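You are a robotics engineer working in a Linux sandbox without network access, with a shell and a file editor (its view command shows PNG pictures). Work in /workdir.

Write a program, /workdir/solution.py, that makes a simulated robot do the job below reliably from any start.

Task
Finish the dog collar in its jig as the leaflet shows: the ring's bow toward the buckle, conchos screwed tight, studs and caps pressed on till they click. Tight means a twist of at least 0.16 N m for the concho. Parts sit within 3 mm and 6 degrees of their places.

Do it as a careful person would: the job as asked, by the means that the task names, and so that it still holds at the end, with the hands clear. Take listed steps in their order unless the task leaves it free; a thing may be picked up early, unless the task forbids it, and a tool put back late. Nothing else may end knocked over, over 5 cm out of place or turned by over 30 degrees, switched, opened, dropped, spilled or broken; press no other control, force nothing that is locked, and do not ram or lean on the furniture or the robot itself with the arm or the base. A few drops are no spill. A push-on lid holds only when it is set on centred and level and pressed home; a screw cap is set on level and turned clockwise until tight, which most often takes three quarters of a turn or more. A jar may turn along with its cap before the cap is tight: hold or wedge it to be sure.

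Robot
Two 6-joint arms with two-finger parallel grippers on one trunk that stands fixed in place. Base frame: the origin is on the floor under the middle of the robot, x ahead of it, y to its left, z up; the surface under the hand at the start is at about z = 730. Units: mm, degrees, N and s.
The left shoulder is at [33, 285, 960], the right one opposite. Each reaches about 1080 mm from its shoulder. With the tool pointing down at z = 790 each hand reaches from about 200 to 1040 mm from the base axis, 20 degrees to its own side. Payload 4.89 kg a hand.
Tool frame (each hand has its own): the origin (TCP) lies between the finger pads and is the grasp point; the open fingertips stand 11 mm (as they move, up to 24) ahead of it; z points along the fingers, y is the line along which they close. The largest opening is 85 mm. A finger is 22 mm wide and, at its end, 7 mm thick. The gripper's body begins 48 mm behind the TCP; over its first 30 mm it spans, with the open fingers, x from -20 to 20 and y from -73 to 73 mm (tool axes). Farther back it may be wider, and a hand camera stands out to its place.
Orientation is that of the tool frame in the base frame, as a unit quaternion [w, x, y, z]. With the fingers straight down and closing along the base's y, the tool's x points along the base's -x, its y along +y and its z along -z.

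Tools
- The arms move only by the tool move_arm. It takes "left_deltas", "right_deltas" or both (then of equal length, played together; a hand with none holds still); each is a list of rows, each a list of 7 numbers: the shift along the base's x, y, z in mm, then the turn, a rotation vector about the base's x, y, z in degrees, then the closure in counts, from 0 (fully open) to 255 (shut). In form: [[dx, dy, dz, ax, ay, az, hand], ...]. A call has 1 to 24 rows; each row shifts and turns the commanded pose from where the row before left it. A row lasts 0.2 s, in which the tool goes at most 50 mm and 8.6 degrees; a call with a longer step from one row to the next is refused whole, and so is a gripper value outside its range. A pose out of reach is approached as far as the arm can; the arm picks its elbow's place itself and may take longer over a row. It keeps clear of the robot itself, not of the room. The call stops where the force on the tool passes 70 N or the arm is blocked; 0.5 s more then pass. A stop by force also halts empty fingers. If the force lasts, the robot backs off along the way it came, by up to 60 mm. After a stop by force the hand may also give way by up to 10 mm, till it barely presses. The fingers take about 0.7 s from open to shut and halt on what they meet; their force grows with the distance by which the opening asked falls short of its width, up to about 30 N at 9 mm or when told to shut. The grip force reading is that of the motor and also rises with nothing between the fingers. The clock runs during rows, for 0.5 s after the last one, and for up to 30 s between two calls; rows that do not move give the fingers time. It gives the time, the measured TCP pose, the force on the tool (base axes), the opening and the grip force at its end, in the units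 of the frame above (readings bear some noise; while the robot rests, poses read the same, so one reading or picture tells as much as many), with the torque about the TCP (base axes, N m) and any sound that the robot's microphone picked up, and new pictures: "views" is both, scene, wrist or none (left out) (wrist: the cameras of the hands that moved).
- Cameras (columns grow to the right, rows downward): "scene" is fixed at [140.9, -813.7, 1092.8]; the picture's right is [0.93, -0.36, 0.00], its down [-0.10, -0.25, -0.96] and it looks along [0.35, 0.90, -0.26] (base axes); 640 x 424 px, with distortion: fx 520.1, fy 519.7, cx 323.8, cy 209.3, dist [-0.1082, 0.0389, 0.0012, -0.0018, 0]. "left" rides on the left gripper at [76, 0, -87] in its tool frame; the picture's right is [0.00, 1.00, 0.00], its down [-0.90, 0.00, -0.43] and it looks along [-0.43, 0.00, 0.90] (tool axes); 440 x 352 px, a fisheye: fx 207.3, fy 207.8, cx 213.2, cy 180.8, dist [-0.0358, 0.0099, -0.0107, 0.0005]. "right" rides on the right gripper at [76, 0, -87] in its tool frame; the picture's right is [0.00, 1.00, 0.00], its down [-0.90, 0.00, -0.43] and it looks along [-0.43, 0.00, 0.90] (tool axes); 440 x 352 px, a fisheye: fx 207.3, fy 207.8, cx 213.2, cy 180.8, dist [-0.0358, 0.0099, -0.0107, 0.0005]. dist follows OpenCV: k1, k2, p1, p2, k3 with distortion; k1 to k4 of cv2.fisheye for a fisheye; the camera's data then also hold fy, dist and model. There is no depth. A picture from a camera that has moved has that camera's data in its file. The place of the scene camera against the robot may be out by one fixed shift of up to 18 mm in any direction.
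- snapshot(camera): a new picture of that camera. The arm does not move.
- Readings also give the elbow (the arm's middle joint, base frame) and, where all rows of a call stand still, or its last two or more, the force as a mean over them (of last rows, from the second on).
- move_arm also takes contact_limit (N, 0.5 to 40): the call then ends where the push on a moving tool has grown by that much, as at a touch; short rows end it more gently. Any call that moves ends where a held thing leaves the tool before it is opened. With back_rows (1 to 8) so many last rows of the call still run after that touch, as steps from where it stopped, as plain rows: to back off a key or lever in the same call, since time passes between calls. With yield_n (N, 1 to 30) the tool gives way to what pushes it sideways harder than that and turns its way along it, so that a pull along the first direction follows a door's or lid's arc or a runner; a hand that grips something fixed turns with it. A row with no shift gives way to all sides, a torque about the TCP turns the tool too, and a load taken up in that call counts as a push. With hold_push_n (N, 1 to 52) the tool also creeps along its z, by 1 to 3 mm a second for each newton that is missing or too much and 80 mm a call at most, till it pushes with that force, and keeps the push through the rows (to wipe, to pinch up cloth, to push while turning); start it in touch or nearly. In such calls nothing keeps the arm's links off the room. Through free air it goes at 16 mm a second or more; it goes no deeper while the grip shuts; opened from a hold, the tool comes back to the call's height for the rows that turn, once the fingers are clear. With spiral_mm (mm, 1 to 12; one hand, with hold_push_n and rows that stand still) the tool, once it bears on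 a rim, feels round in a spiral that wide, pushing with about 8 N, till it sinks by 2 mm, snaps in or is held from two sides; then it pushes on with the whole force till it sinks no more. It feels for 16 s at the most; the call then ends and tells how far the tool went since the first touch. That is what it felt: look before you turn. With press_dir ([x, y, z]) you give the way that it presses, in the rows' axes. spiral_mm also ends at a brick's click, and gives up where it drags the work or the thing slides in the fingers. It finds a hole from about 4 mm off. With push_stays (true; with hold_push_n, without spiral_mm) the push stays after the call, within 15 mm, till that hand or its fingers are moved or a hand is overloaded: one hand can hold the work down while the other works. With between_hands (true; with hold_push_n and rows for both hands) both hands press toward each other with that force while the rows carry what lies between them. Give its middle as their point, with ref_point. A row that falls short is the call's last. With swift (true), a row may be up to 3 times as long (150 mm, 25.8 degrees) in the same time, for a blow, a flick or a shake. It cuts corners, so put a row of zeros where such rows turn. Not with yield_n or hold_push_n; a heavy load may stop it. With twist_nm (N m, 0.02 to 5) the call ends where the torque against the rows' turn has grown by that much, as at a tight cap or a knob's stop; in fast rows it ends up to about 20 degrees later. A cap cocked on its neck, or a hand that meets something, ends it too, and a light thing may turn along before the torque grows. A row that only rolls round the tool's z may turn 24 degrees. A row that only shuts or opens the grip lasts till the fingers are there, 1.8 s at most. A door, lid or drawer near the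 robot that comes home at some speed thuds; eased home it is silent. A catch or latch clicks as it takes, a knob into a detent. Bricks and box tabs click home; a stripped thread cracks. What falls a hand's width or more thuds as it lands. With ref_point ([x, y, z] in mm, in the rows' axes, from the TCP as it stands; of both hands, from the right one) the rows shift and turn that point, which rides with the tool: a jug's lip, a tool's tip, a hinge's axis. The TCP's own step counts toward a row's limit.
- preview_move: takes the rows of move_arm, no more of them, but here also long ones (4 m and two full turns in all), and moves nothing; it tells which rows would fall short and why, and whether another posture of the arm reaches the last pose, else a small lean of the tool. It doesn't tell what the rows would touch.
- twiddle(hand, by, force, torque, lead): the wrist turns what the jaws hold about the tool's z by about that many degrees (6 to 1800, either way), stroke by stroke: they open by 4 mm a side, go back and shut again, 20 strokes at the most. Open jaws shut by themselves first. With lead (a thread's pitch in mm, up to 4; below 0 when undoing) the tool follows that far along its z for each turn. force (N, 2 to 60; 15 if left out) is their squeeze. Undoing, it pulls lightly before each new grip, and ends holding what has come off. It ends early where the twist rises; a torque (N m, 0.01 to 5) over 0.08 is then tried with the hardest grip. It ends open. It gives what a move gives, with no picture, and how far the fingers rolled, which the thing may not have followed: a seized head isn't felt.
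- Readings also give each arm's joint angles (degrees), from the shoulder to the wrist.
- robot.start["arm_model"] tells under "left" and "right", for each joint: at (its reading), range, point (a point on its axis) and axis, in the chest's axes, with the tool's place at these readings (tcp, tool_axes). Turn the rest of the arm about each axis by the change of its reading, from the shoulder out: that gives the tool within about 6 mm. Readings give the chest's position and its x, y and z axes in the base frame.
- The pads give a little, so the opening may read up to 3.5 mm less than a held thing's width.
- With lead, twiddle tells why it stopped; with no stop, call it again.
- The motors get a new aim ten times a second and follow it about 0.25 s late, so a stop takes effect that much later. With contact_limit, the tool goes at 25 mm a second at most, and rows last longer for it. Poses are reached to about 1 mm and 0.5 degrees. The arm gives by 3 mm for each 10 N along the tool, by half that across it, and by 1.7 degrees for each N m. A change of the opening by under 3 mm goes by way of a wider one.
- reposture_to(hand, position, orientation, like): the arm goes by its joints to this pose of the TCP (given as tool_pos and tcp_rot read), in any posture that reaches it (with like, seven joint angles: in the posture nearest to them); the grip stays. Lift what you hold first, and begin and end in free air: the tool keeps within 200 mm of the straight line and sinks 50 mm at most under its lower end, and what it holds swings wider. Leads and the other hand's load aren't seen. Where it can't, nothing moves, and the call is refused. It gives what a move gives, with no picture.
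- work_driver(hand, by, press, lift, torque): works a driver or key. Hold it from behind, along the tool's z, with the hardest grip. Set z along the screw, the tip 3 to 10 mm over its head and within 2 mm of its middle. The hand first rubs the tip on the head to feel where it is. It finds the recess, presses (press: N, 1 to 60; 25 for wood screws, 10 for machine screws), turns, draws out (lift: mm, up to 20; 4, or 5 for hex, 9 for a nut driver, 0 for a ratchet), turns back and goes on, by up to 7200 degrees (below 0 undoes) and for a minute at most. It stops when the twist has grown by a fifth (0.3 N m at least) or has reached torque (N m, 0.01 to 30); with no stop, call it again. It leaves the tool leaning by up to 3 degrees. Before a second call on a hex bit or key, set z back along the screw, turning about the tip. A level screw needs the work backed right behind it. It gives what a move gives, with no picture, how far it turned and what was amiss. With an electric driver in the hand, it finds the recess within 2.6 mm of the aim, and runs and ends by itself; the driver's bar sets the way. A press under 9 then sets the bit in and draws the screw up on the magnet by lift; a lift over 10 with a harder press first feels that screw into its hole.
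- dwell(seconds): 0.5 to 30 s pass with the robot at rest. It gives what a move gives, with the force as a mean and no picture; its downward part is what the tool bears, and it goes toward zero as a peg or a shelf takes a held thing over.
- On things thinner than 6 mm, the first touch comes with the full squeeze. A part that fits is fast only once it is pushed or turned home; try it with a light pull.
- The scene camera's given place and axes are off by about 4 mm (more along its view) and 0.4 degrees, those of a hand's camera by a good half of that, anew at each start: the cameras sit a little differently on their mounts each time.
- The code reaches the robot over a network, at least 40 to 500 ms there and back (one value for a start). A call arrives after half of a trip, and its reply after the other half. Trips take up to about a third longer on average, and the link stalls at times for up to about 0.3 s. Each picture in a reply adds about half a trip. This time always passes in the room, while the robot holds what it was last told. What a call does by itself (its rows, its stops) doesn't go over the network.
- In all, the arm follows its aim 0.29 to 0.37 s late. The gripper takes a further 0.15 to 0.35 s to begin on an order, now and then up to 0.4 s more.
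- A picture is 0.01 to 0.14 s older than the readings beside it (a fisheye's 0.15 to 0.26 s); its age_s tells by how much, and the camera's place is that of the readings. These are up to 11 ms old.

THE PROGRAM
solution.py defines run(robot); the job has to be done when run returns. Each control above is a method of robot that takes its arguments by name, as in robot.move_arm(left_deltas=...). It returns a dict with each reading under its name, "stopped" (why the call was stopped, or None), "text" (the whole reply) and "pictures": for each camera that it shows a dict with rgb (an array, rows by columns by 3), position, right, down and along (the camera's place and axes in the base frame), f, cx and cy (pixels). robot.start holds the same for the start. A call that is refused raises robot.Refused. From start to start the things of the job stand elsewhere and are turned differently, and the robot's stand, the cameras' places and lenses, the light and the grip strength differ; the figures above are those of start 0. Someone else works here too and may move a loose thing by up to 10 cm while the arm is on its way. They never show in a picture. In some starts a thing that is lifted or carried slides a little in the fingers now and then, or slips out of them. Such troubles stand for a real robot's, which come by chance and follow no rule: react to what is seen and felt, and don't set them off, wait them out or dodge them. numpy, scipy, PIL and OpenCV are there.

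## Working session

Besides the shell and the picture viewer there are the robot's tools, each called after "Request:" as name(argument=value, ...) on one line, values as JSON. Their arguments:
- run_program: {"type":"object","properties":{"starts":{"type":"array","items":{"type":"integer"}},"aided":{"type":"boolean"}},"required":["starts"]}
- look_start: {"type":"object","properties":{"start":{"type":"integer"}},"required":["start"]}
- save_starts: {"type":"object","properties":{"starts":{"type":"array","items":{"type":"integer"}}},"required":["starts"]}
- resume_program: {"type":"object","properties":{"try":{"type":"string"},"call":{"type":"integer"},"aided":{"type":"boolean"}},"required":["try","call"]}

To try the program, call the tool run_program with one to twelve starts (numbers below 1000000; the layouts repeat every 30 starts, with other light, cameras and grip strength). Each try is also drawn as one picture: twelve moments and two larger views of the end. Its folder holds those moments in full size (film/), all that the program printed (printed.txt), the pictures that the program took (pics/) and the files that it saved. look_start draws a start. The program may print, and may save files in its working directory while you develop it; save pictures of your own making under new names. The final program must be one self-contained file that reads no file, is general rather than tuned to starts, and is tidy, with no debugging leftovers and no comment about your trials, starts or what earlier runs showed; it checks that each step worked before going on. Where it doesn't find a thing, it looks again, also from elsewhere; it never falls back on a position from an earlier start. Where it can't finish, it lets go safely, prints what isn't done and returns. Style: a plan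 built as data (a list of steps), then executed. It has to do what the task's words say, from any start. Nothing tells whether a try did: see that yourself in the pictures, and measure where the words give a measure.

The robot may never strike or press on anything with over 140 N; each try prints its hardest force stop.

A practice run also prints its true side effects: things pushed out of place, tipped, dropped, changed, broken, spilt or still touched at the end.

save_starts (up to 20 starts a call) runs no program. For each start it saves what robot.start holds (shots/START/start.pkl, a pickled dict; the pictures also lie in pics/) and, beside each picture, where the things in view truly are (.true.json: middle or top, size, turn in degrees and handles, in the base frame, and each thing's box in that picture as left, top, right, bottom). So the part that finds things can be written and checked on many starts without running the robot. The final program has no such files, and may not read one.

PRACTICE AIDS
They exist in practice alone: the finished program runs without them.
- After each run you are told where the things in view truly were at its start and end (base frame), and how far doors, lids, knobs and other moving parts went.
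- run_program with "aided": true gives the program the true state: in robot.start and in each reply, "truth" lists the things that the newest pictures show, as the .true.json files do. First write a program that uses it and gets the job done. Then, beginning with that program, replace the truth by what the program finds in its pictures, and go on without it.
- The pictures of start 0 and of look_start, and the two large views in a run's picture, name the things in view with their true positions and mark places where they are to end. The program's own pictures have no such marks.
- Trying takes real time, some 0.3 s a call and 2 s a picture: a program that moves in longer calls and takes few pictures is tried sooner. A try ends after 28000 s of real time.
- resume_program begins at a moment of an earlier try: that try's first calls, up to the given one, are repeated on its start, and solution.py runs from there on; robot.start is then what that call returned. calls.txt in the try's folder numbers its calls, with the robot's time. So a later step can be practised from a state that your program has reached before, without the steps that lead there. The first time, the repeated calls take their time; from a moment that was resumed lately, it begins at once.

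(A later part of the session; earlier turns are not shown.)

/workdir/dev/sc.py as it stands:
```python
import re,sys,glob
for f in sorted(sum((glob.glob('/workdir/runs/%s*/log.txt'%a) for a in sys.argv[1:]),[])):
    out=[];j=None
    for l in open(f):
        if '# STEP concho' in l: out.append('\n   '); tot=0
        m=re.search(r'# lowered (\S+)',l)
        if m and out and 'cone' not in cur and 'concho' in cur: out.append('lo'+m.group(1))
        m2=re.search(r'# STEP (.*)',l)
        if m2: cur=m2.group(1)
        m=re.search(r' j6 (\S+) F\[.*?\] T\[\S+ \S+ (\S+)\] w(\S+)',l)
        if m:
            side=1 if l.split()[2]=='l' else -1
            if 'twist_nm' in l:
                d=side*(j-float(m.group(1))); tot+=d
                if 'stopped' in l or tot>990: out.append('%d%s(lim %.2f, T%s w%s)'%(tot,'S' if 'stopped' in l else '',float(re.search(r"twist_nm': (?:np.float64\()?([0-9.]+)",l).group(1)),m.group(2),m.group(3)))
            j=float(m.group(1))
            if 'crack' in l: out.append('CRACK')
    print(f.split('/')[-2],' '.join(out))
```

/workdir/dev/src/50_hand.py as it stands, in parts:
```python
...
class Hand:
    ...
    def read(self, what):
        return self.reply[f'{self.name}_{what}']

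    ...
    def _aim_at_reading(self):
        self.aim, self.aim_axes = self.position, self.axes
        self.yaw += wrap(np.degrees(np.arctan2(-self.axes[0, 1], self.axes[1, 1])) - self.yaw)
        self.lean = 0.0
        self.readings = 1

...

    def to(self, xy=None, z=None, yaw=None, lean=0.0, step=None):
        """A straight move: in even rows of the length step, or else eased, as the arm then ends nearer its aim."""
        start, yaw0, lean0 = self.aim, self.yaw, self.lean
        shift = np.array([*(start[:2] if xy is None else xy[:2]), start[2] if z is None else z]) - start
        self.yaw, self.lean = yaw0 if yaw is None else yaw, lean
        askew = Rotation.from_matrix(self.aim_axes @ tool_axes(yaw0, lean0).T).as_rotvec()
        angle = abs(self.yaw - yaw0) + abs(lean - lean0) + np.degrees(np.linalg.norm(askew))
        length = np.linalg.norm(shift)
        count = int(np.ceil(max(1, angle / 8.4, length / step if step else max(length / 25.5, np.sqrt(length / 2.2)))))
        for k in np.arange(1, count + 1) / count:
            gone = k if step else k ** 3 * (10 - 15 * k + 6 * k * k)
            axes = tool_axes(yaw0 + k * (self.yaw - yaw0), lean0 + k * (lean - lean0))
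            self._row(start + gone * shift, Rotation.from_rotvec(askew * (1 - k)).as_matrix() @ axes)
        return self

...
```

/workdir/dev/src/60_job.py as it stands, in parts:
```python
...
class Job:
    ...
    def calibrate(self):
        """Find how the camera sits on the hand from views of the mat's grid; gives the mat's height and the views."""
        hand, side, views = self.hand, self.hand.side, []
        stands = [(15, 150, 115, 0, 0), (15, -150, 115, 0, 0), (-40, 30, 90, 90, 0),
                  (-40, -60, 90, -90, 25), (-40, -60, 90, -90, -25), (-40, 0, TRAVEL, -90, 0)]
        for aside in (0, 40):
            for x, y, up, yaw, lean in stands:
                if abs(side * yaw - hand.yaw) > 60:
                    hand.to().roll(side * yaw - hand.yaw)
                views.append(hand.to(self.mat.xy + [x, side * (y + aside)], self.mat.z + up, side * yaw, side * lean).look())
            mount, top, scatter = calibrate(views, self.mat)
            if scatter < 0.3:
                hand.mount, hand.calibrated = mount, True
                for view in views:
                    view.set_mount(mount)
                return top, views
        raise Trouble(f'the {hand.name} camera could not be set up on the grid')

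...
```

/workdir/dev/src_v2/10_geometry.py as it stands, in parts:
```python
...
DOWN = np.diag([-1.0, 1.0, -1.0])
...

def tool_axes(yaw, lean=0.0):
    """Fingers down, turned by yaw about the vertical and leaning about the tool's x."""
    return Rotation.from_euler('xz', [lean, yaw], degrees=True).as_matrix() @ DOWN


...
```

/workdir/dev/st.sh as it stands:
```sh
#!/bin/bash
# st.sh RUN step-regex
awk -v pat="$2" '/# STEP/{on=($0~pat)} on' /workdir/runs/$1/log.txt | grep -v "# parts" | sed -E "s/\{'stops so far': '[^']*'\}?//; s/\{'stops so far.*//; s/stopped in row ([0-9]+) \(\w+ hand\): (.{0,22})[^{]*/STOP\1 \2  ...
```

Request:
run_program(starts=[323,362,381,399,406,417,428,446,457,469])

```text
start 323: the program ran to its end; ended at 650 s after 237 calls; force stops 0; side effects: none; picture: runs/025_start323/film.png
truly, at the start (base frame, mm): dee ring middle [440.0, 281.0, 755.0], turned -90.0 degrees; ring keeper middle [370.0, 276.0, 757.0], turned -90.0 degrees; leather rosette middle [440.0, -4.0, 754.0], turned -90.0 degrees; leather rosette middle [440.0, -74.0, 754.0], turned -90.0 degrees; leather rosette middle [440.0, -144.0, 754.0], turned -90.0 degrees; rivet cap middle [440.0, 206.0, 757.0], turned -90.0 degrees; rivet cap middle [370.0, 206.0, 757.0], turned -90.0 degrees; cone stud middle [440.0, 136.0, 759.0], turned -90.0 degrees; cone stud middle [370.0, 136.0, 759.0], turned -90.0 degrees; cone stud middle [440.0, 66.0, 759.0], turned -90.0 degrees; cone stud middle [370.0, 66.0, 759.0], turned -90.0 degrees; concho middle [370.0, -4.0, 758.0], turned -90.0 degrees; concho middle [370.0, -74.0, 758.0], turned -90.0 degrees; concho middle [370.0, -144.0, 758.0], turned -90.0 degrees; turquoise stud middle [440.0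, -214.0, 758.0], turned -90.0 degrees; turquoise stud middle [370.0, -214.0, 758.0], turned -90.0 degrees
truly, at the end (base frame, mm): dee ring middle [536.0, 220.0, 764.0], turned -91.0 degrees; ring keeper middle [536.0, 204.0, 765.0], turned -90.0 degrees; leather rosette middle [536.0, 94.0, 763.0], turned -90.0 degrees; leather rosette middle [535.0, -6.0, 763.0], turned -90.0 degrees; leather rosette middle [536.0, -106.0, 763.0], turned -89.0 degrees; rivet cap middle [536.0, 188.0, 769.0], turned -90.0 degrees; rivet cap middle [536.0, 219.0, 769.0], turned -90.0 degrees; cone stud middle [536.0, 158.0, 768.0], turned -90.0 degrees; cone stud middle [536.0, 30.0, 768.0], turned -90.0 degrees; cone stud middle [536.0, -170.0, 768.0], turned -90.0 degrees; cone stud middle [536.0, -42.0, 768.0], turned -93.0 degrees; concho middle [536.0, 94.0, 770.0], turned -112.0 degrees; concho middle [536.0, -6.0, 770.0], turned -105.0 degrees; concho middle [536.0, -106.0, 770.0], turned -104.0 degrees; turquoise stud middle [536.0, 58.0, 767.0], turned -91.0 degrees; turquoise stud middle [536.0, 130.0, 767.0], turned -90.0 degrees
The collar is finished.

start 362: the program ran to its end; ended at 701 s after 244 calls; force stops 0; side effects: none; picture: runs/025_start362/film.png
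truly, at the start (base frame, mm): dee ring middle [340.0, 281.0, 755.0], turned -90.0 degrees; ring keeper middle [270.0, 276.0, 757.0], turned -90.0 degrees; leather rosette middle [340.0, -4.0, 754.0], turned -90.0 degrees; leather rosette middle [340.0, -74.0, 754.0], turned -90.0 degrees; leather rosette middle [340.0, -144.0, 754.0], turned -90.0 degrees; rivet cap middle [340.0, 206.0, 757.0], turned -90.0 degrees; rivet cap middle [270.0, 206.0, 757.0], turned -90.0 degrees; cone stud middle [340.0, 136.0, 759.0], turned -90.0 degrees; cone stud middle [270.0, 136.0, 759.0], turned -90.0 degrees; cone stud middle [340.0, 66.0, 759.0], turned -90.0 degrees; cone stud middle [270.0, 66.0, 759.0], turned -90.0 degrees; concho middle [270.0, -4.0, 758.0], turned -90.0 degrees; concho middle [270.0, -74.0, 758.0], turned -90.0 degrees; concho middle [270.0, -144.0, 758.0], turned -90.0 degrees; turquoise stud middle [340.0, -214.0, 758.0], turned -90.0 degrees; turquoise stud middle [270.0, -214.0, 758.0], turned -90.0 degrees
truly, at the end (base frame, mm): dee ring middle [435.0, 221.0, 764.0], turned -92.0 degrees; ring keeper middle [435.0, 205.0, 765.0], turned -90.0 degrees; leather rosette middle [435.0, 95.0, 763.0], turned -90.0 degrees; leather rosette middle [436.0, -5.0, 763.0], turned -91.0 degrees; leather rosette middle [436.0, -105.0, 763.0], turned -89.0 degrees; rivet cap middle [435.0, 189.0, 769.0], turned -90.0 degrees; rivet cap middle [435.0, 220.0, 769.0], turned -90.0 degrees; cone stud middle [435.0, 31.0, 768.0], turned -90.0 degrees; cone stud middle [435.0, 159.0, 768.0], turned -90.0 degrees; cone stud middle [435.0, -169.0, 768.0], turned -90.0 degrees; cone stud middle [435.0, -41.0, 768.0], turned -90.0 degrees; concho middle [435.0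, 95.0, 770.0], turned -101.0 degrees; concho middle [435.0, -5.0, 770.0], turned -102.0 degrees; concho middle [435.0, -105.0, 770.0], turned -102.0 degrees; turquoise stud middle [435.0, 131.0, 767.0], turned -90.0 degrees; turquoise stud middle [435.0, -69.0, 767.0], turned -90.0 degrees
The collar is finished.

start 381: the program ran to its end; ended at 638 s after 232 calls; force stops 0; side effects: none; picture: runs/025_start381/film.png
truly, at the start (base frame, mm): dee ring middle [440.0, 381.0, 755.0], turned -90.0 degrees; ring keeper middle [370.0, 376.0, 757.0], turned -90.0 degrees; leather rosette middle [440.0, 96.0, 754.0], turned -90.0 degrees; leather rosette middle [440.0, 26.0, 754.0], turned -90.0 degrees; leather rosette middle [440.0, -44.0, 754.0], turned -90.0 degrees; rivet cap middle [440.0, 306.0, 757.0], turned -90.0 degrees; rivet cap middle [370.0, 306.0, 757.0], turned -90.0 degrees; cone stud middle [440.0, 236.0, 759.0], turned -90.0 degrees; cone stud middle [370.0, 236.0, 759.0], turned -90.0 degrees; cone stud middle [440.0, 166.0, 759.0], turned -90.0 degrees; cone stud middle [370.0, 166.0, 759.0], turned -90.0 degrees; concho middle [370.0, 96.0, 758.0], turned -90.0 degrees; concho middle [370.0, 26.0, 758.0], turned -90.0 degrees; concho middle [370.0, -44.0, 758.0], turned -90.0 degrees; turquoise stud middle [440.0, -114.0, 758.0], turned -90.0 degrees; turquoise stud middle [370.0, -114.0, 758.0], turned -90.0 degrees
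truly, at the end (base frame, mm): dee ring middle [536.0, 323.0, 764.0], turned -91.0 degrees; ring keeper middle [536.0, 307.0, 765.0], turned -90.0 degrees; leather rosette middle [536.0, 197.0, 763.0], turned -90.0 degrees; leather rosette middle [536.0, 97.0, 763.0], turned -90.0 degrees; leather rosette middle [536.0, -3.0, 763.0], turned -89.0 degrees; rivet cap middle [535.0, 322.0, 769.0], turned -90.0 degrees; rivet cap middle [535.0, 291.0, 769.0], turned -90.0 degrees; cone stud middle [536.0, 133.0, 768.0], turned -90.0 degrees; cone stud middle [535.0, 261.0, 768.0], turned -90.0 degrees; cone stud middle [536.0, 61.0, 768.0], turned -90.0 degrees; cone stud middle [536.0, -67.0, 768.0], turned -90.0 degrees; concho middle [536.0, 197.0, 770.0], turned -109.0 degrees; concho middle [536.0, 97.0, 770.0], turned -166.0 degrees; concho middle [536.0, -3.0, 770.0], turned -108.0 degrees; turquoise stud middle [536.0, 161.0, 767.0], turned -90.0 degrees; turquoise stud middle [535.0, 233.0, 767.0], turned -90.0 degrees
The collar is finished.

start 399: the program ran to its end; ended at 723 s after 271 calls; force stops 0; side effects: none; picture: runs/025_start399/film.png
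truly, at the start (base frame, mm): dee ring middle [390.0, 181.0, 755.0], turned -90.0 degrees; ring keeper middle [320.0, 176.0, 757.0], turned -90.0 degrees; leather rosette middle [390.0, -104.0, 754.0], turned -90.0 degrees; leather rosette middle [390.0, -174.0, 754.0], turned -90.0 degrees; leather rosette middle [390.0, -244.0, 754.0], turned -90.0 degrees; rivet cap middle [390.0, 106.0, 757.0], turned -90.0 degrees; rivet cap middle [320.0, 106.0, 757.0], turned -90.0 degrees; cone stud middle [390.0, 36.0, 759.0], turned -90.0 degrees; cone stud middle [320.0, 36.0, 759.0], turned -90.0 degrees; cone stud middle [390.0, -34.0, 759.0], turned -90.0 degrees; cone stud middle [320.0, -34.0, 759.0], turned -90.0 degrees; concho middle [320.0, -104.0, 758.0], turned -90.0 degrees; concho middle [320.0, -174.0, 758.0], turned -90.0 degrees; concho middle [320.0, -244.0, 758.0], turned -90.0 degrees; turquoise stud middle [390.0, -314.0, 758.0], turned -90.0 degrees; turquoise stud middle [320.0, -314.0, 758.0], turned -90.0 degrees
truly, at the end (base frame, mm): dee ring middle [486.0, 124.0, 764.0], turned -90.0 degrees; ring keeper middle [485.0, 107.0, 765.0], turned -90.0 degrees; leather rosette middle [485.0, -3.0, 763.0], turned -90.0 degrees; leather rosette middle [486.0, -103.0, 763.0], turned -90.0 degrees; leather rosette middle [485.0, -203.0, 763.0], turned -89.0 degrees; rivet cap middle [485.0, 122.0, 769.0], turned -90.0 degrees; rivet cap middle [485.0, 91.0, 769.0], turned -90.0 degrees; cone stud middle [485.0, 61.0, 768.0], turned -91.0 degrees; cone stud middle [485.0, -67.0, 768.0], turned -91.0 degrees; cone stud middle [486.0, -139.0, 768.0], turned -90.0 degrees; cone stud middle [486.0, -267.0, 768.0], turned -90.0 degrees; concho middle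 [485.0, -3.0, 770.0], turned -103.0 degrees; concho middle [485.0, -103.0, 770.0], turned -119.0 degrees; concho middle [486.0, -203.0, 770.0], turned -102.0 degrees; turquoise stud middle [485.0, 33.0, 767.0], turned -90.0 degrees; turquoise stud middle [485.0, -39.0, 767.0], turned -89.0 degrees
stone at -64 mm: the stone slipped out of the fingers
The collar is finished.

start 406: the program ran to its end; ended at 672 s after 229 calls; force stops 0; side effects: none; picture: runs/025_start406/film.png
truly, at the start (base frame, mm): dee ring middle [340.0, 281.0, 755.0], turned -90.0 degrees; ring keeper middle [270.0, 276.0, 757.0], turned -90.0 degrees; leather rosette middle [340.0, -4.0, 754.0], turned -90.0 degrees; leather rosette middle [340.0, -74.0, 754.0], turned -90.0 degrees; leather rosette middle [340.0, -144.0, 754.0], turned -90.0 degrees; rivet cap middle [340.0, 206.0, 757.0], turned -90.0 degrees; rivet cap middle [270.0, 206.0, 757.0], turned -90.0 degrees; cone stud middle [340.0, 136.0, 759.0], turned -90.0 degrees; cone stud middle [270.0, 136.0, 759.0], turned -90.0 degrees; cone stud middle [340.0, 66.0, 759.0], turned -90.0 degrees; cone stud middle [270.0, 66.0, 759.0], turned -90.0 degrees; concho middle [270.0, -4.0, 758.0], turned -90.0 degrees; concho middle [270.0, -74.0, 758.0], turned -90.0 degrees; concho middle [270.0, -144.0, 758.0], turned -90.0 degrees; turquoise stud middle [340.0, -214.0, 758.0], turned -90.0 degrees; turquoise stud middle [270.0, -214.0, 758.0], turned -90.0 degrees
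truly, at the end (base frame, mm): dee ring middle [435.0, 223.0, 764.0], turned -92.0 degrees; ring keeper middle [436.0, 207.0, 765.0], turned -90.0 degrees; leather rosette middle [436.0, 97.0, 763.0], turned -90.0 degrees; leather rosette middle [435.0, -3.0, 763.0], turned -90.0 degrees; leather rosette middle [436.0, -103.0, 763.0], turned -90.0 degrees; rivet cap middle [435.0, 223.0, 769.0], turned -90.0 degrees; rivet cap middle [435.0, 192.0, 769.0], turned -90.0 degrees; cone stud middle [435.0, 161.0, 768.0], turned -90.0 degrees; cone stud middle [435.0, 33.0, 768.0], turned -91.0 degrees; cone stud middle [435.0, -39.0, 768.0], turned -90.0 degrees; cone stud middle [435.0, -167.0, 768.0], turned -90.0 degrees; concho middle [435.0, 97.0, 770.0], turned -104.0 degrees; concho middle [435.0, -3.0, 770.0], turned -109.0 degrees; concho middle [435.0, -103.0, 770.0], turned -110.0 degrees; turquoise stud middle [435.0, 133.0, 767.0], turned -91.0 degrees; turquoise stud middle [435.0, -67.0, 767.0], turned -90.0 degrees
The collar is finished.

start 417: the program ran to its end; ended at 788 s after 249 calls; force stops 0; side effects: none; picture: runs/025_start417/film.png
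truly, at the start (base frame, mm): dee ring middle [340.0, 281.0, 755.0], turned -90.0 degrees; ring keeper middle [270.0, 276.0, 757.0], turned -90.0 degrees; leather rosette middle [340.0, -4.0, 754.0], turned -90.0 degrees; leather rosette middle [340.0, -74.0, 754.0], turned -90.0 degrees; leather rosette middle [340.0, -144.0, 754.0], turned -90.0 degrees; rivet cap middle [340.0, 206.0, 757.0], turned -90.0 degrees; rivet cap middle [270.0, 206.0, 757.0], turned -90.0 degrees; cone stud middle [340.0, 136.0, 759.0], turned -90.0 degrees; cone stud middle [270.0, 136.0, 759.0], turned -90.0 degrees; cone stud middle [340.0, 66.0, 759.0], turned -90.0 degrees; cone stud middle [270.0, 66.0, 759.0], turned -90.0 degrees; concho middle [270.0, -4.0, 758.0], turned -90.0 degrees; concho middle [270.0, -74.0, 758.0], turned -90.0 degrees; concho middle [270.0, -144.0, 758.0], turned -90.0 degrees; turquoise stud middle [340.0, -214.0, 758.0], turned -90.0 degrees; turquoise stud middle [270.0, -214.0, 758.0], turned -90.0 degrees
truly, at the end (base frame, mm): dee ring middle [436.0, 219.0, 764.0], turned -91.0 degrees; ring keeper middle [435.0, 203.0, 765.0], turned -90.0 degrees; leather rosette middle [435.0, 93.0, 763.0], turned -90.0 degrees; leather rosette middle [435.0, -7.0, 763.0], turned -91.0 degrees; leather rosette middle [435.0, -107.0, 763.0], turned -92.0 degrees; rivet cap middle [435.0, 219.0, 769.0], turned -90.0 degrees; rivet cap middle [435.0, 188.0, 769.0], turned -90.0 degrees; cone stud middle [435.0, 157.0, 768.0], turned -86.0 degrees; cone stud middle [435.0, 29.0, 768.0], turned -90.0 degrees; cone stud middle [435.0, -171.0, 768.0], turned -89.0 degrees; cone stud middle [435.0, -43.0, 768.0], turned -89.0 degrees; concho middle [435.0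, 93.0, 770.0], turned -109.0 degrees; concho middle [435.0, -7.0, 770.0], turned -101.0 degrees; concho middle [435.0, -107.0, 770.0], turned -106.0 degrees; turquoise stud middle [435.0, 129.0, 767.0], turned -88.0 degrees; turquoise stud middle [435.0, -71.0, 767.0], turned -90.0 degrees
The collar is finished.

start 428: the program ran to its end; ended at 836 s after 280 calls; force stops 0; side effects: none; picture: runs/025_start428/film.png
truly, at the start (base frame, mm): dee ring middle [340.0, 281.0, 755.0], turned -90.0 degrees; ring keeper middle [270.0, 276.0, 757.0], turned -90.0 degrees; leather rosette middle [340.0, -4.0, 754.0], turned -90.0 degrees; leather rosette middle [340.0, -74.0, 754.0], turned -90.0 degrees; leather rosette middle [340.0, -144.0, 754.0], turned -90.0 degrees; rivet cap middle [340.0, 206.0, 757.0], turned -90.0 degrees; rivet cap middle [270.0, 206.0, 757.0], turned -90.0 degrees; cone stud middle [340.0, 136.0, 759.0], turned -90.0 degrees; cone stud middle [270.0, 136.0, 759.0], turned -90.0 degrees; cone stud middle [340.0, 66.0, 759.0], turned -90.0 degrees; cone stud middle [270.0, 66.0, 759.0], turned -90.0 degrees; concho middle [270.0, -4.0, 758.0], turned -90.0 degrees; concho middle [270.0, -74.0, 758.0], turned -90.0 degrees; concho middle [270.0, -144.0, 758.0], turned -90.0 degrees; turquoise stud middle [340.0, -214.0, 758.0], turned -90.0 degrees; turquoise stud middle [270.0, -214.0, 758.0], turned -90.0 degrees
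truly, at the end (base frame, mm): dee ring middle [437.0, 221.0, 764.0], turned -94.0 degrees; ring keeper middle [435.0, 205.0, 765.0], turned -90.0 degrees; leather rosette middle [435.0, 95.0, 763.0], turned -90.0 degrees; leather rosette middle [435.0, -5.0, 763.0], turned -90.0 degrees; leather rosette middle [436.0, -105.0, 763.0], turned -89.0 degrees; rivet cap middle [435.0, 220.0, 769.0], turned -90.0 degrees; rivet cap middle [435.0, 189.0, 769.0], turned -90.0 degrees; cone stud middle [435.0, 159.0, 768.0], turned -90.0 degrees; cone stud middle [435.0, 31.0, 768.0], turned -89.0 degrees; cone stud middle [435.0, -41.0, 768.0], turned -89.0 degrees; cone stud middle [435.0, -169.0, 768.0], turned -90.0 degrees; concho middle [435.0, 95.0, 770.0], turned -107.0 degrees; concho middle [435.0, -5.0, 770.0], turned -109.0 degrees; concho middle [435.0, -105.0, 770.0], turned -107.0 degrees; turquoise stud middle [435.0, 131.0, 767.0], turned -90.0 degrees; turquoise stud middle [435.0, -69.0, 767.0], turned -90.0 degrees
stone at -136 mm: the stone slipped out of the fingers
stone at -136 mm: no loose stone is in sight
stone at -136 mm: no loose stone is in sight
stone at -136 mm: no loose stone is in sight
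stone at -136 mm: no loose stone is in sight
stone at -136 mm: no loose stone is in sight
stone at -136 mm: no loose stone is in sight
Stopped: gave up on the stone at -136 mm. Not done: stone at -136 mm

start 446: the program ran to its end; ended at 696 s after 224 calls; force stops 0; side effects: none; picture: runs/025_start446/film.png
truly, at the start (base frame, mm): dee ring middle [440.0, 231.0, 755.0], turned -90.0 degrees; ring keeper middle [370.0, 226.0, 757.0], turned -90.0 degrees; leather rosette middle [440.0, -54.0, 754.0], turned -90.0 degrees; leather rosette middle [440.0, -124.0, 754.0], turned -90.0 degrees; leather rosette middle [440.0, -194.0, 754.0], turned -90.0 degrees; rivet cap middle [440.0, 156.0, 757.0], turned -90.0 degrees; rivet cap middle [370.0, 156.0, 757.0], turned -90.0 degrees; cone stud middle [440.0, 86.0, 759.0], turned -90.0 degrees; cone stud middle [370.0, 86.0, 759.0], turned -90.0 degrees; cone stud middle [440.0, 16.0, 759.0], turned -90.0 degrees; cone stud middle [370.0, 16.0, 759.0], turned -90.0 degrees; concho middle [370.0, -54.0, 758.0], turned -90.0 degrees; concho middle [370.0, -124.0, 758.0], turned -90.0 degrees; concho middle [370.0, -194.0, 758.0], turned -90.0 degrees; turquoise stud middle [440.0, -264.0, 758.0], turned -90.0 degrees; turquoise stud middle [370.0, -264.0, 758.0], turned -90.0 degrees
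truly, at the end (base frame, mm): dee ring middle [537.0, 170.0, 764.0], turned -92.0 degrees; ring keeper middle [536.0, 154.0, 765.0], turned -90.0 degrees; leather rosette middle [536.0, 45.0, 763.0], turned -90.0 degrees; leather rosette middle [536.0, -55.0, 763.0], turned -91.0 degrees; leather rosette middle [535.0, -155.0, 763.0], turned -91.0 degrees; rivet cap middle [536.0, 170.0, 769.0], turned -90.0 degrees; rivet cap middle [536.0, 139.0, 769.0], turned -90.0 degrees; cone stud middle [536.0, 109.0, 768.0], turned -90.0 degrees; cone stud middle [536.0, -19.0, 768.0], turned -91.0 degrees; cone stud middle [536.0, -91.0, 768.0], turned -90.0 degrees; cone stud middle [536.0, -219.0, 768.0], turned -90.0 degrees; concho middle [536.0, 45.0, 770.0], turned -104.0 degrees; concho middle [536.0, -55.0, 770.0], turned -104.0 degrees; concho middle [536.0, -155.0, 770.0], turned -103.0 degrees; turquoise stud middle [536.0, 81.0, 767.0], turned -90.0 degrees; turquoise stud middle [536.0, 9.0, 767.0], turned -91.0 degrees
The collar is finished.

start 457: the program ran to its end; ended at 844 s after 256 calls; force stops 0; side effects: none; picture: runs/025_start457/film.png
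truly, at the start (base frame, mm): dee ring middle [340.0, 331.0, 755.0], turned -90.0 degrees; ring keeper middle [270.0, 326.0, 757.0], turned -90.0 degrees; leather rosette middle [340.0, 46.0, 754.0], turned -90.0 degrees; leather rosette middle [340.0, -24.0, 754.0], turned -90.0 degrees; leather rosette middle [340.0, -94.0, 754.0], turned -90.0 degrees; rivet cap middle [340.0, 256.0, 757.0], turned -90.0 degrees; rivet cap middle [270.0, 256.0, 757.0], turned -90.0 degrees; cone stud middle [340.0, 186.0, 759.0], turned -90.0 degrees; cone stud middle [270.0, 186.0, 759.0], turned -90.0 degrees; cone stud middle [340.0, 116.0, 759.0], turned -90.0 degrees; cone stud middle [270.0, 116.0, 759.0], turned -90.0 degrees; concho middle [270.0, 46.0, 758.0], turned -90.0 degrees; concho middle [270.0, -24.0, 758.0], turned -90.0 degrees; concho middle [270.0, -94.0, 758.0], turned -90.0 degrees; turquoise stud middle [340.0, -164.0, 758.0], turned -90.0 degrees; turquoise stud middle [270.0, -164.0, 758.0], turned -90.0 degrees
truly, at the end (base frame, mm): dee ring middle [435.0, 269.0, 764.0], turned -91.0 degrees; ring keeper middle [435.0, 254.0, 765.0], turned -89.0 degrees; leather rosette middle [435.0, 144.0, 763.0], turned -90.0 degrees; leather rosette middle [435.0, 44.0, 763.0], turned -91.0 degrees; leather rosette middle [435.0, -56.0, 763.0], turned -89.0 degrees; rivet cap middle [435.0, 269.0, 769.0], turned -90.0 degrees; rivet cap middle [435.0, 238.0, 769.0], turned -90.0 degrees; cone stud middle [435.0, 80.0, 768.0], turned -90.0 degrees; cone stud middle [435.0, 208.0, 768.0], turned -90.0 degrees; cone stud middle [435.0, 8.0, 768.0], turned -89.0 degrees; cone stud middle [435.0, -120.0, 768.0], turned -90.0 degrees; concho middle [435.0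, 144.0, 770.0], turned -112.0 degrees; concho middle [435.0, 44.0, 770.0], turned -103.0 degrees; concho middle [435.0, -56.0, 770.0], turned -107.0 degrees; turquoise stud middle [435.0, 108.0, 767.0], turned -90.0 degrees; turquoise stud middle [435.0, 180.0, 767.0], turned -90.0 degrees
The collar is finished.

start 469: the program ran to its end; ended at 694 s after 225 calls; force stops 0; side effects: none; picture: runs/025_start469/film.png
truly, at the start (base frame, mm): dee ring middle [390.0, 331.0, 755.0], turned -90.0 degrees; ring keeper middle [320.0, 326.0, 757.0], turned -90.0 degrees; leather rosette middle [390.0, 46.0, 754.0], turned -90.0 degrees; leather rosette middle [390.0, -24.0, 754.0], turned -90.0 degrees; leather rosette middle [390.0, -94.0, 754.0], turned -90.0 degrees; rivet cap middle [390.0, 256.0, 757.0], turned -90.0 degrees; rivet cap middle [320.0, 256.0, 757.0], turned -90.0 degrees; cone stud middle [390.0, 186.0, 759.0], turned -90.0 degrees; cone stud middle [320.0, 186.0, 759.0], turned -90.0 degrees; cone stud middle [390.0, 116.0, 759.0], turned -90.0 degrees; cone stud middle [320.0, 116.0, 759.0], turned -90.0 degrees; concho middle [320.0, 46.0, 758.0], turned -90.0 degrees; concho middle [320.0, -24.0, 758.0], turned -90.0 degrees; concho middle [320.0, -94.0, 758.0], turned -90.0 degrees; turquoise stud middle [390.0, -164.0, 758.0], turned -90.0 degrees; turquoise stud middle [320.0, -164.0, 758.0], turned -90.0 degrees
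truly, at the end (base frame, mm): dee ring middle [485.0, 271.0, 764.0], turned -91.0 degrees; ring keeper middle [486.0, 254.0, 765.0], turned -90.0 degrees; leather rosette middle [486.0, 144.0, 763.0], turned -90.0 degrees; leather rosette middle [486.0, 44.0, 763.0], turned -90.0 degrees; leather rosette middle [485.0, -56.0, 763.0], turned -91.0 degrees; rivet cap middle [486.0, 269.0, 769.0], turned -90.0 degrees; rivet cap middle [486.0, 238.0, 769.0], turned -90.0 degrees; cone stud middle [486.0, 208.0, 768.0], turned -90.0 degrees; cone stud middle [486.0, 80.0, 768.0], turned -91.0 degrees; cone stud middle [485.0, 8.0, 768.0], turned -90.0 degrees; cone stud middle [485.0, -120.0, 768.0], turned -90.0 degrees; concho middle [486.0, 144.0, 770.0], turned -110.0 degrees; concho middle [486.0, 44.0, 770.0], turned -111.0 degrees; concho middle [485.0, -56.0, 770.0], turned -106.0 degrees; turquoise stud middle [486.0, 180.0, 767.0], turned -90.0 degrees; turquoise stud middle [486.0, 108.0, 767.0], turned -90.0 degrees
The collar is finished.
```

```bash
cd /workdir; dev/st.sh 025_start428 "stone at -136" | head -24;  dev/st.sh 025_start399 "stone at -64" | head -12; python3 dev/sc.py 025_start381; grep -h twists runs/025_start381/log.txt; grep -c resync runs/025*/log.txt; grep -h "# ring " runs/025_start428/log.txt
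```

```text
 # STEP stone at -136 mm
238 699.5 r locate_place/look n9 p[434.4 -65.4 814.0] e[89.8 -0.2 -0.0] w22.3 PIC52
 # fit_strap <434.82 -5.55 761.60 h90.0>
239 703.6 r locate/look n12 p[268.6 -207.5 815.9] e[89.8 -0.2 -0.0] w22.3 PIC53
 # pinpoint <269.82 -284.63 752.80 h90.0>
240 706.7 r bring/pick/feel_down n10 p[269.6 -284.7 792.8] e[89.8 -0.1 0.1] w24.8 
241 708.8 r bring/pick/feel_down n6 {cl4} p[270.1 -285.9 779.4] e[89.8 -0.1 0.1] w24.8 
242 710.1 r bring/pick/settle n2 p[269.4 -284.2 779.2] e[89.8 -0.1 0.1] w24.8 
243 711.6 r bring/pick n1 p[269.5 -284.2 779.3] e[89.8 -0.1 0.1] w13.0 
 # origin [0.47 -0.29 26.50]
244 715.4 r bring/set_on/settle n20 p[419.7 -155.1 803.9] e[89.9 0.2 -0.1] w1.0 STOP16 the held thing left th {'stopped in row 16 (right hand)': 'the 
 # TROUBLE the stone slipped out of the fingers
245 717.5 r clear_hand n4 p[420.6 -154.2 816.0] e[89.8 0.2 -0.1] w10.4 
246 720.2 r look n9 p[434.3 -65.7 814.9] e[89.9 0.2 -0.1] w10.4 PIC54
247 724.5 r survey/set_wrist n16 p[380.3 -440.7 919.7] e[89.9 0.1 -0.1] w10.4 
248 729.0 r survey/set_wrist nreposture_to {'hand': 'right'} p[440.4 -200.0 1020.6] e[89.9 0.3 0.0] w10.4 
249 732.5 r survey/look n13 p[389.6 -153.5 857.8] e[0.1 0.1 -0.3] w10.4 PIC55
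250 736.3 r survey/look n14 p[389.9 145.1 860.4] e[0.1 0.1 -0.3] w10.4 PIC56
 # TROUBLE no loose stone is in sight
251 738.0 r clear_hand n1 p[390.0 145.0 860.5] e[0.1 0.1 -0.3] w19.3 
252 742.5 r look n18 p[433.5 -66.4 814.8] e[90.0 -0.2 -0.1] w19.3 PIC57
253 746.1 r survey/overview/look n13 p[420.0 0.5 1050.1] e[0.1 -0.1 -0.3] w19.3 PIC58
 # find_strap <433.00 -3.50 761.60 h90.0>
254 749.9 r survey/look n13 p[445.0 -175.7 860.2] e[0.1 -0.1 -0.3] w19.3 PIC59
 # STEP stone at -64 mm
249 658.7 r locate_place/look n12 p[485.7 -90.4 814.4] e[89.6 0.1 0.2] w22.8 PIC50
 # fit_strap <486.74 -103.24 761.41 h90.0>
250 663.0 r locate/look n13 p[389.6 -309.2 814.7] e[89.6 0.1 0.2] w22.8 PIC51
 # pinpoint <391.30 -383.82 752.61 h90.0>
251 666.1 r bring/pick/feel_down n10 p[390.8 -382.9 792.8] e[89.6 0.1 0.2] w24.7 
252 668.1 r bring/pick/feel_down n6 {cl4} p[390.7 -382.7 777.7] e[89.6 0.1 0.2] w24.7 
253 669.4 r bring/pick/settle n2 p[390.1 -383.8 778.6] e[89.6 0.1 0.2] w24.7 
254 671.0 r bring/pick n1 p[390.2 -383.8 778.6] e[89.6 0.1 0.2] w13.2 
 # origin [0.12 -1.14 25.99]
255 675.8 r bring/set_on/settle n20 p[486.1 -167.1 795.9] e[89.6 0.2 0.2] F[0.0 1.0 4.2] w1.2 {'heard': 'snap'} 
 # TROUBLE the stone slipped out of the fingers
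025_start381 
    lo4.80 1076S(lim 0.15, T-0.21 w25.1) 
    lo1.90 1135S(lim 0.15, T-0.08 w24.7) 
    lo7.10 1090S(lim 0.15, T-0.18 w24.6)
  # twists [0.00 0.18 0.24 0.27 0.24 0.17 0.14 -0.01 0.30]
  # twists [0.00 0.06 0.09 0.15 0.17 0.23 0.29 0.31]
  # twists [0.00 0.15 0.21 0.27 0.32]
runs/025_start323/log.txt:3
runs/025_start362/log.txt:3
runs/025_start381/log.txt:1
runs/025_start399/log.txt:1
runs/025_start406/log.txt:1
runs/025_start417/log.txt:0
runs/025_start428/log.txt:1
runs/025_start446/log.txt:3
runs/025_start457/log.txt:0
runs/025_start469/log.txt:2
  # ring [0.33 0.93] 0.41 2.75
```

View /workdir/runs/025_start428/film.png

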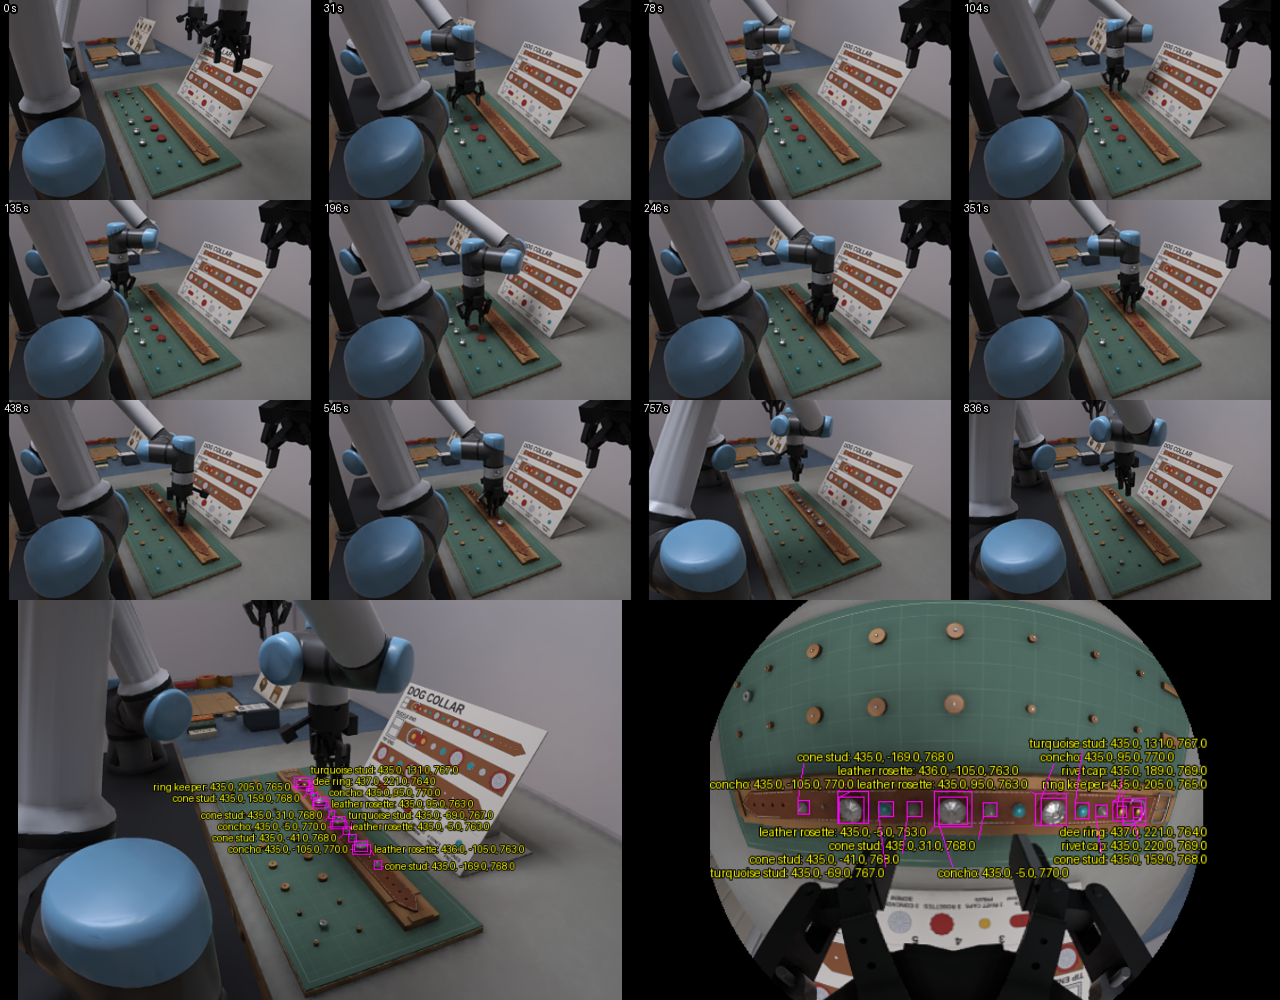

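```bash
cd /workdir/dev; rm -rf src_v3; cp -r src src_v3; python3 - <<'E'
p='src/10_geometry.py'; s=open(p).read()
s=s.replace('''def tool_axes(yaw, lean=0.0):
    """Fingers down, turned by yaw about the vertical and leaning about the tool's x."""
    return Rotation.from_euler('xz', [lean, yaw], degrees=True).as_matrix() @ DOWN''','''def tool_axes(yaw, lean=(0, 0)):
    """Fingers down and turned by yaw about the vertical; the hand leans sideways, and away from its camera."""
    return Rotation.from_euler('xyz', [*lean, yaw], degrees=True).as_matrix() @ DOWN''')
open(p,'w').write(s)
p='src/50_hand.py'; s=open(p).read()
s=s.replace("        self.lean = 0.0\n","        self.lean = np.zeros(2)\n")
s=s.replace("def to(self, xy=None, z=None, yaw=None, lean=0.0, step=None):","def to(self, xy=None, z=None, yaw=None, lean=(0, 0), step=None):")
s=s.replace("self.yaw, self.lean = yaw0 if yaw is None else yaw, lean\n","self.yaw, self.lean = yaw0 if yaw is None else yaw, np.array(lean, float)\n")
s=s.replace("abs(lean - lean0)","np.linalg.norm(self.lean - lean0)").replace("lean0 + k * (lean - lean0)","lean0 + k * (self.lean - lean0)")
open(p,'w').write(s)
p='src/60_job.py'; s=open(p).read()
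s=s.replace("side * yaw, side * lean)","side * yaw, (side * lean, 0))")
open(p,'w').write(s)
E
sed -n '/def to(/,/return self/p' src/50_hand.py; cat fk.py | head -50; cat exp2.py | head -60
```

```text
    def to(self, xy=None, z=None, yaw=None, lean=(0, 0), step=None):
        """A straight move: in even rows of the length step, or else eased, as the arm then ends nearer its aim."""
        start, yaw0, lean0 = self.aim, self.yaw, self.lean
        shift = np.array([*(start[:2] if xy is None else xy[:2]), start[2] if z is None else z]) - start
        self.yaw, self.lean = yaw0 if yaw is None else yaw, np.array(lean, float)
        askew = Rotation.from_matrix(self.aim_axes @ tool_axes(yaw0, lean0).T).as_rotvec()
        angle = abs(self.yaw - yaw0) + np.linalg.norm(self.lean - lean0) + np.degrees(np.linalg.norm(askew))
        length = np.linalg.norm(shift)
        count = int(np.ceil(max(1, angle / 8.4, length / step if step else max(length / 25.5, np.sqrt(length / 2.2)))))
        for k in np.arange(1, count + 1) / count:
            gone = k if step else k ** 3 * (10 - 15 * k + 6 * k * k)
            axes = tool_axes(yaw0 + k * (self.yaw - yaw0), lean0 + k * (self.lean - lean0))
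            self._row(start + gone * shift, Rotation.from_rotvec(askew * (1 - k)).as_matrix() @ axes)
        return self
import pickle, numpy as np
from scipy.spatial.transform import Rotation as R
from scipy.optimize import least_squares
M=pickle.load(open('/workdir/shots/0/start.pkl','rb'))['arm_model']
def fk(h,q):
    m=M[h]; p=np.array(m['tcp']); A=np.array(m['tool_axes']).T
    for i in range(6,-1,-1):
        if i==2: continue
        r=R.from_rotvec(np.array(m['axis'][i])*(q[i]-m['at'][i]),degrees=True).as_matrix()
        p=r@(p-m['point'][i])+m['point'][i]; A=r@A
    return p+[0,0,960],A
DOWN=np.diag([-1.,1,-1])
def ik(h,p,yaw,like):
    T=R.from_euler('z',yaw,degrees=True).as_matrix()@DOWN
    def f(q):
        a,A=fk(h,q); return np.r_[a-p,200*R.from_matrix(A@T.T).as_rotvec(),q[2]]
    return least_squares(f,np.array(like,float)).x
PL=[-17,0,0,130,125,90,-107]; FL=[-17,18,0,104,-58,-90,73]
def path(h,a,b,p0,p1):
    P=np.array([fk(h,a+(b-a)*t)[0] for t in np.linspace(0,1,41)])
    d=np.array(p1,float)-p0; t=np.clip((P-p0)@d/max(d@d,1e-9),0,1)
    return np.linalg.norm(P-(p0+t[:,None]*d),axis=1).max(), min(p0[2],p1[2])-P[:,2].min(), P
if __name__=='__main__':
    np.set_printoptions(precision=0,suppress=True)
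    for h,s in(('left',1),('right',-1)):
        p=np.array([440,400*s,920.]); a=ik(h,p,-90*s,PL); b=ik(h,p,-90*s,FL); print(a,b)
        d,sink,P=path(h,a,b,p,p); print(d,sink); print(P[::5])

import pickle
def exp_wander(robot):
    job = Job(robot); h = job.hand
    job.hands[1].park()
    h.to(z=1100).to([434, 100], 900, -90).to(z=830).wait(2).go()
    rec = []; rng = np.random.default_rng(0)
    def mv(tag, rows, **kw):
        rows = [[*map(float, r), *[0.0] * (6 - len(r)), 200.0] for r in rows]
        r = robot.move_arm(left_deltas=rows, **kw)
        rec.append((tag, rows, {k: v for k, v in r.items() if k.startswith('left') or k in ('time_s', 'stopped')}))
    Z = [0, 0, 0]
    mv('first', [Z])
    for ax in range(3):
        for s in (1, -1):
            for i in range(7): mv('ramp%d' % ax, [s * 0.5 * np.eye(3)[ax], Z])
    mv('dwell', [Z] * 10)
    for i in range(16):
        mv('nudge', [[*rng.normal(0, 1, 2), 0], Z])
    for i in range(8):
        d = rng.normal(0, 1.5, 2)
        mv('up', [[*d / 2, 6]] * 2 + [Z])
        for k in range(3): mv('down', [[0, 0, -2]] * 2 + [Z])
    for i in range(8):
        d = rng.normal(0, 3, 2)
        pts = [np.zeros(3)] + [np.array([*d, 0]) + a * np.array([np.cos(k * 2.2), np.sin(k * 2.2), np.cos(k * 2.9)]) for k, a in enumerate((3, 2.6, 2.2, 1.8, 1.5, 1.2, .9, .6, .3, 0))]
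        mv('dither', list(np.diff(pts, axis=0)) + [Z])
    for i in range(4):
        mv('up', [[*rng.normal(0, 1, 2), 6]] * 2 + [Z])
        mv('slowdown', [[0, 0, -0.6]] * 20 + [Z], contact_limit=5)
    for i in range(3):
        mv('up', [[*rng.normal(0, 1, 2), 8]] * 3 + [Z])
        mv('push', [Z] * 5, hold_push_n=5)
    pickle.dump(rec, open('wander.pkl', 'wb'))

def exp_twiddle(robot):
    job = Job(robot); job.set_up(); h = job.hand
    def tw(**kw):
        h.reply = robot.twiddle(hand='left', **kw); print('twiddle', kw, '\n', '\n'.join(l for l in h.reply['text'].split('\n') if not l.startswith(('right_', 'chest')) and 'elbow' not in l and 'allow' not in l)); h._aim_at_reading(); h.yaw_at_reading = h.yaw
        h.grip = closure(h.opening)
    def screw(step, target):
        tips = np.array([0, 0, fingertip_reach(26)])
        job.release(step.kind)
        h.to(target.xy, target.z + step.seat + 1.8 + tips[2]).settle(tips, target.xy, 0.6)
        if step.place == 100:
            tw(by=1500, force=20, torque=0.22, lead=0.7)
            tw(by=400, force=30, torque=0.22, lead=0.7)
        else:
            for i in range(3):
                job.release(step.kind)
                h.to(target.xy, target.z + step.seat + 1.8 + tips[2]).roll(165 - h.wrist_turn).settle(tips, target.xy, 0.6)
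                h.jaws(0).wait().go(); h.roll(-320).go(twist_nm=0.15)
            job.release(step.kind); h.roll(60 - h.wrist_turn).go()
            tw(by=360, force=30, torque=0.26, lead=0.7)
        for lim in (0.2, 0.26):
            job.release(step.kind); h.roll(60 - h.wrist_turn).settle(tips, target.xy, 0.6)
            h.jaws(0).wait().go()
            h.roll(-36, step=1.5).go(twist_nm=lim); print('slow', lim, h.reply['stopped'], h.wrist_turn, h.read('torque'), h.read('grasp_force'), h.heard)
    job.screw = screw
    for step in [s for s in PLAN if s.kind in (ROSETTE, CONCHO) and s.place in (100, 0)]:
```

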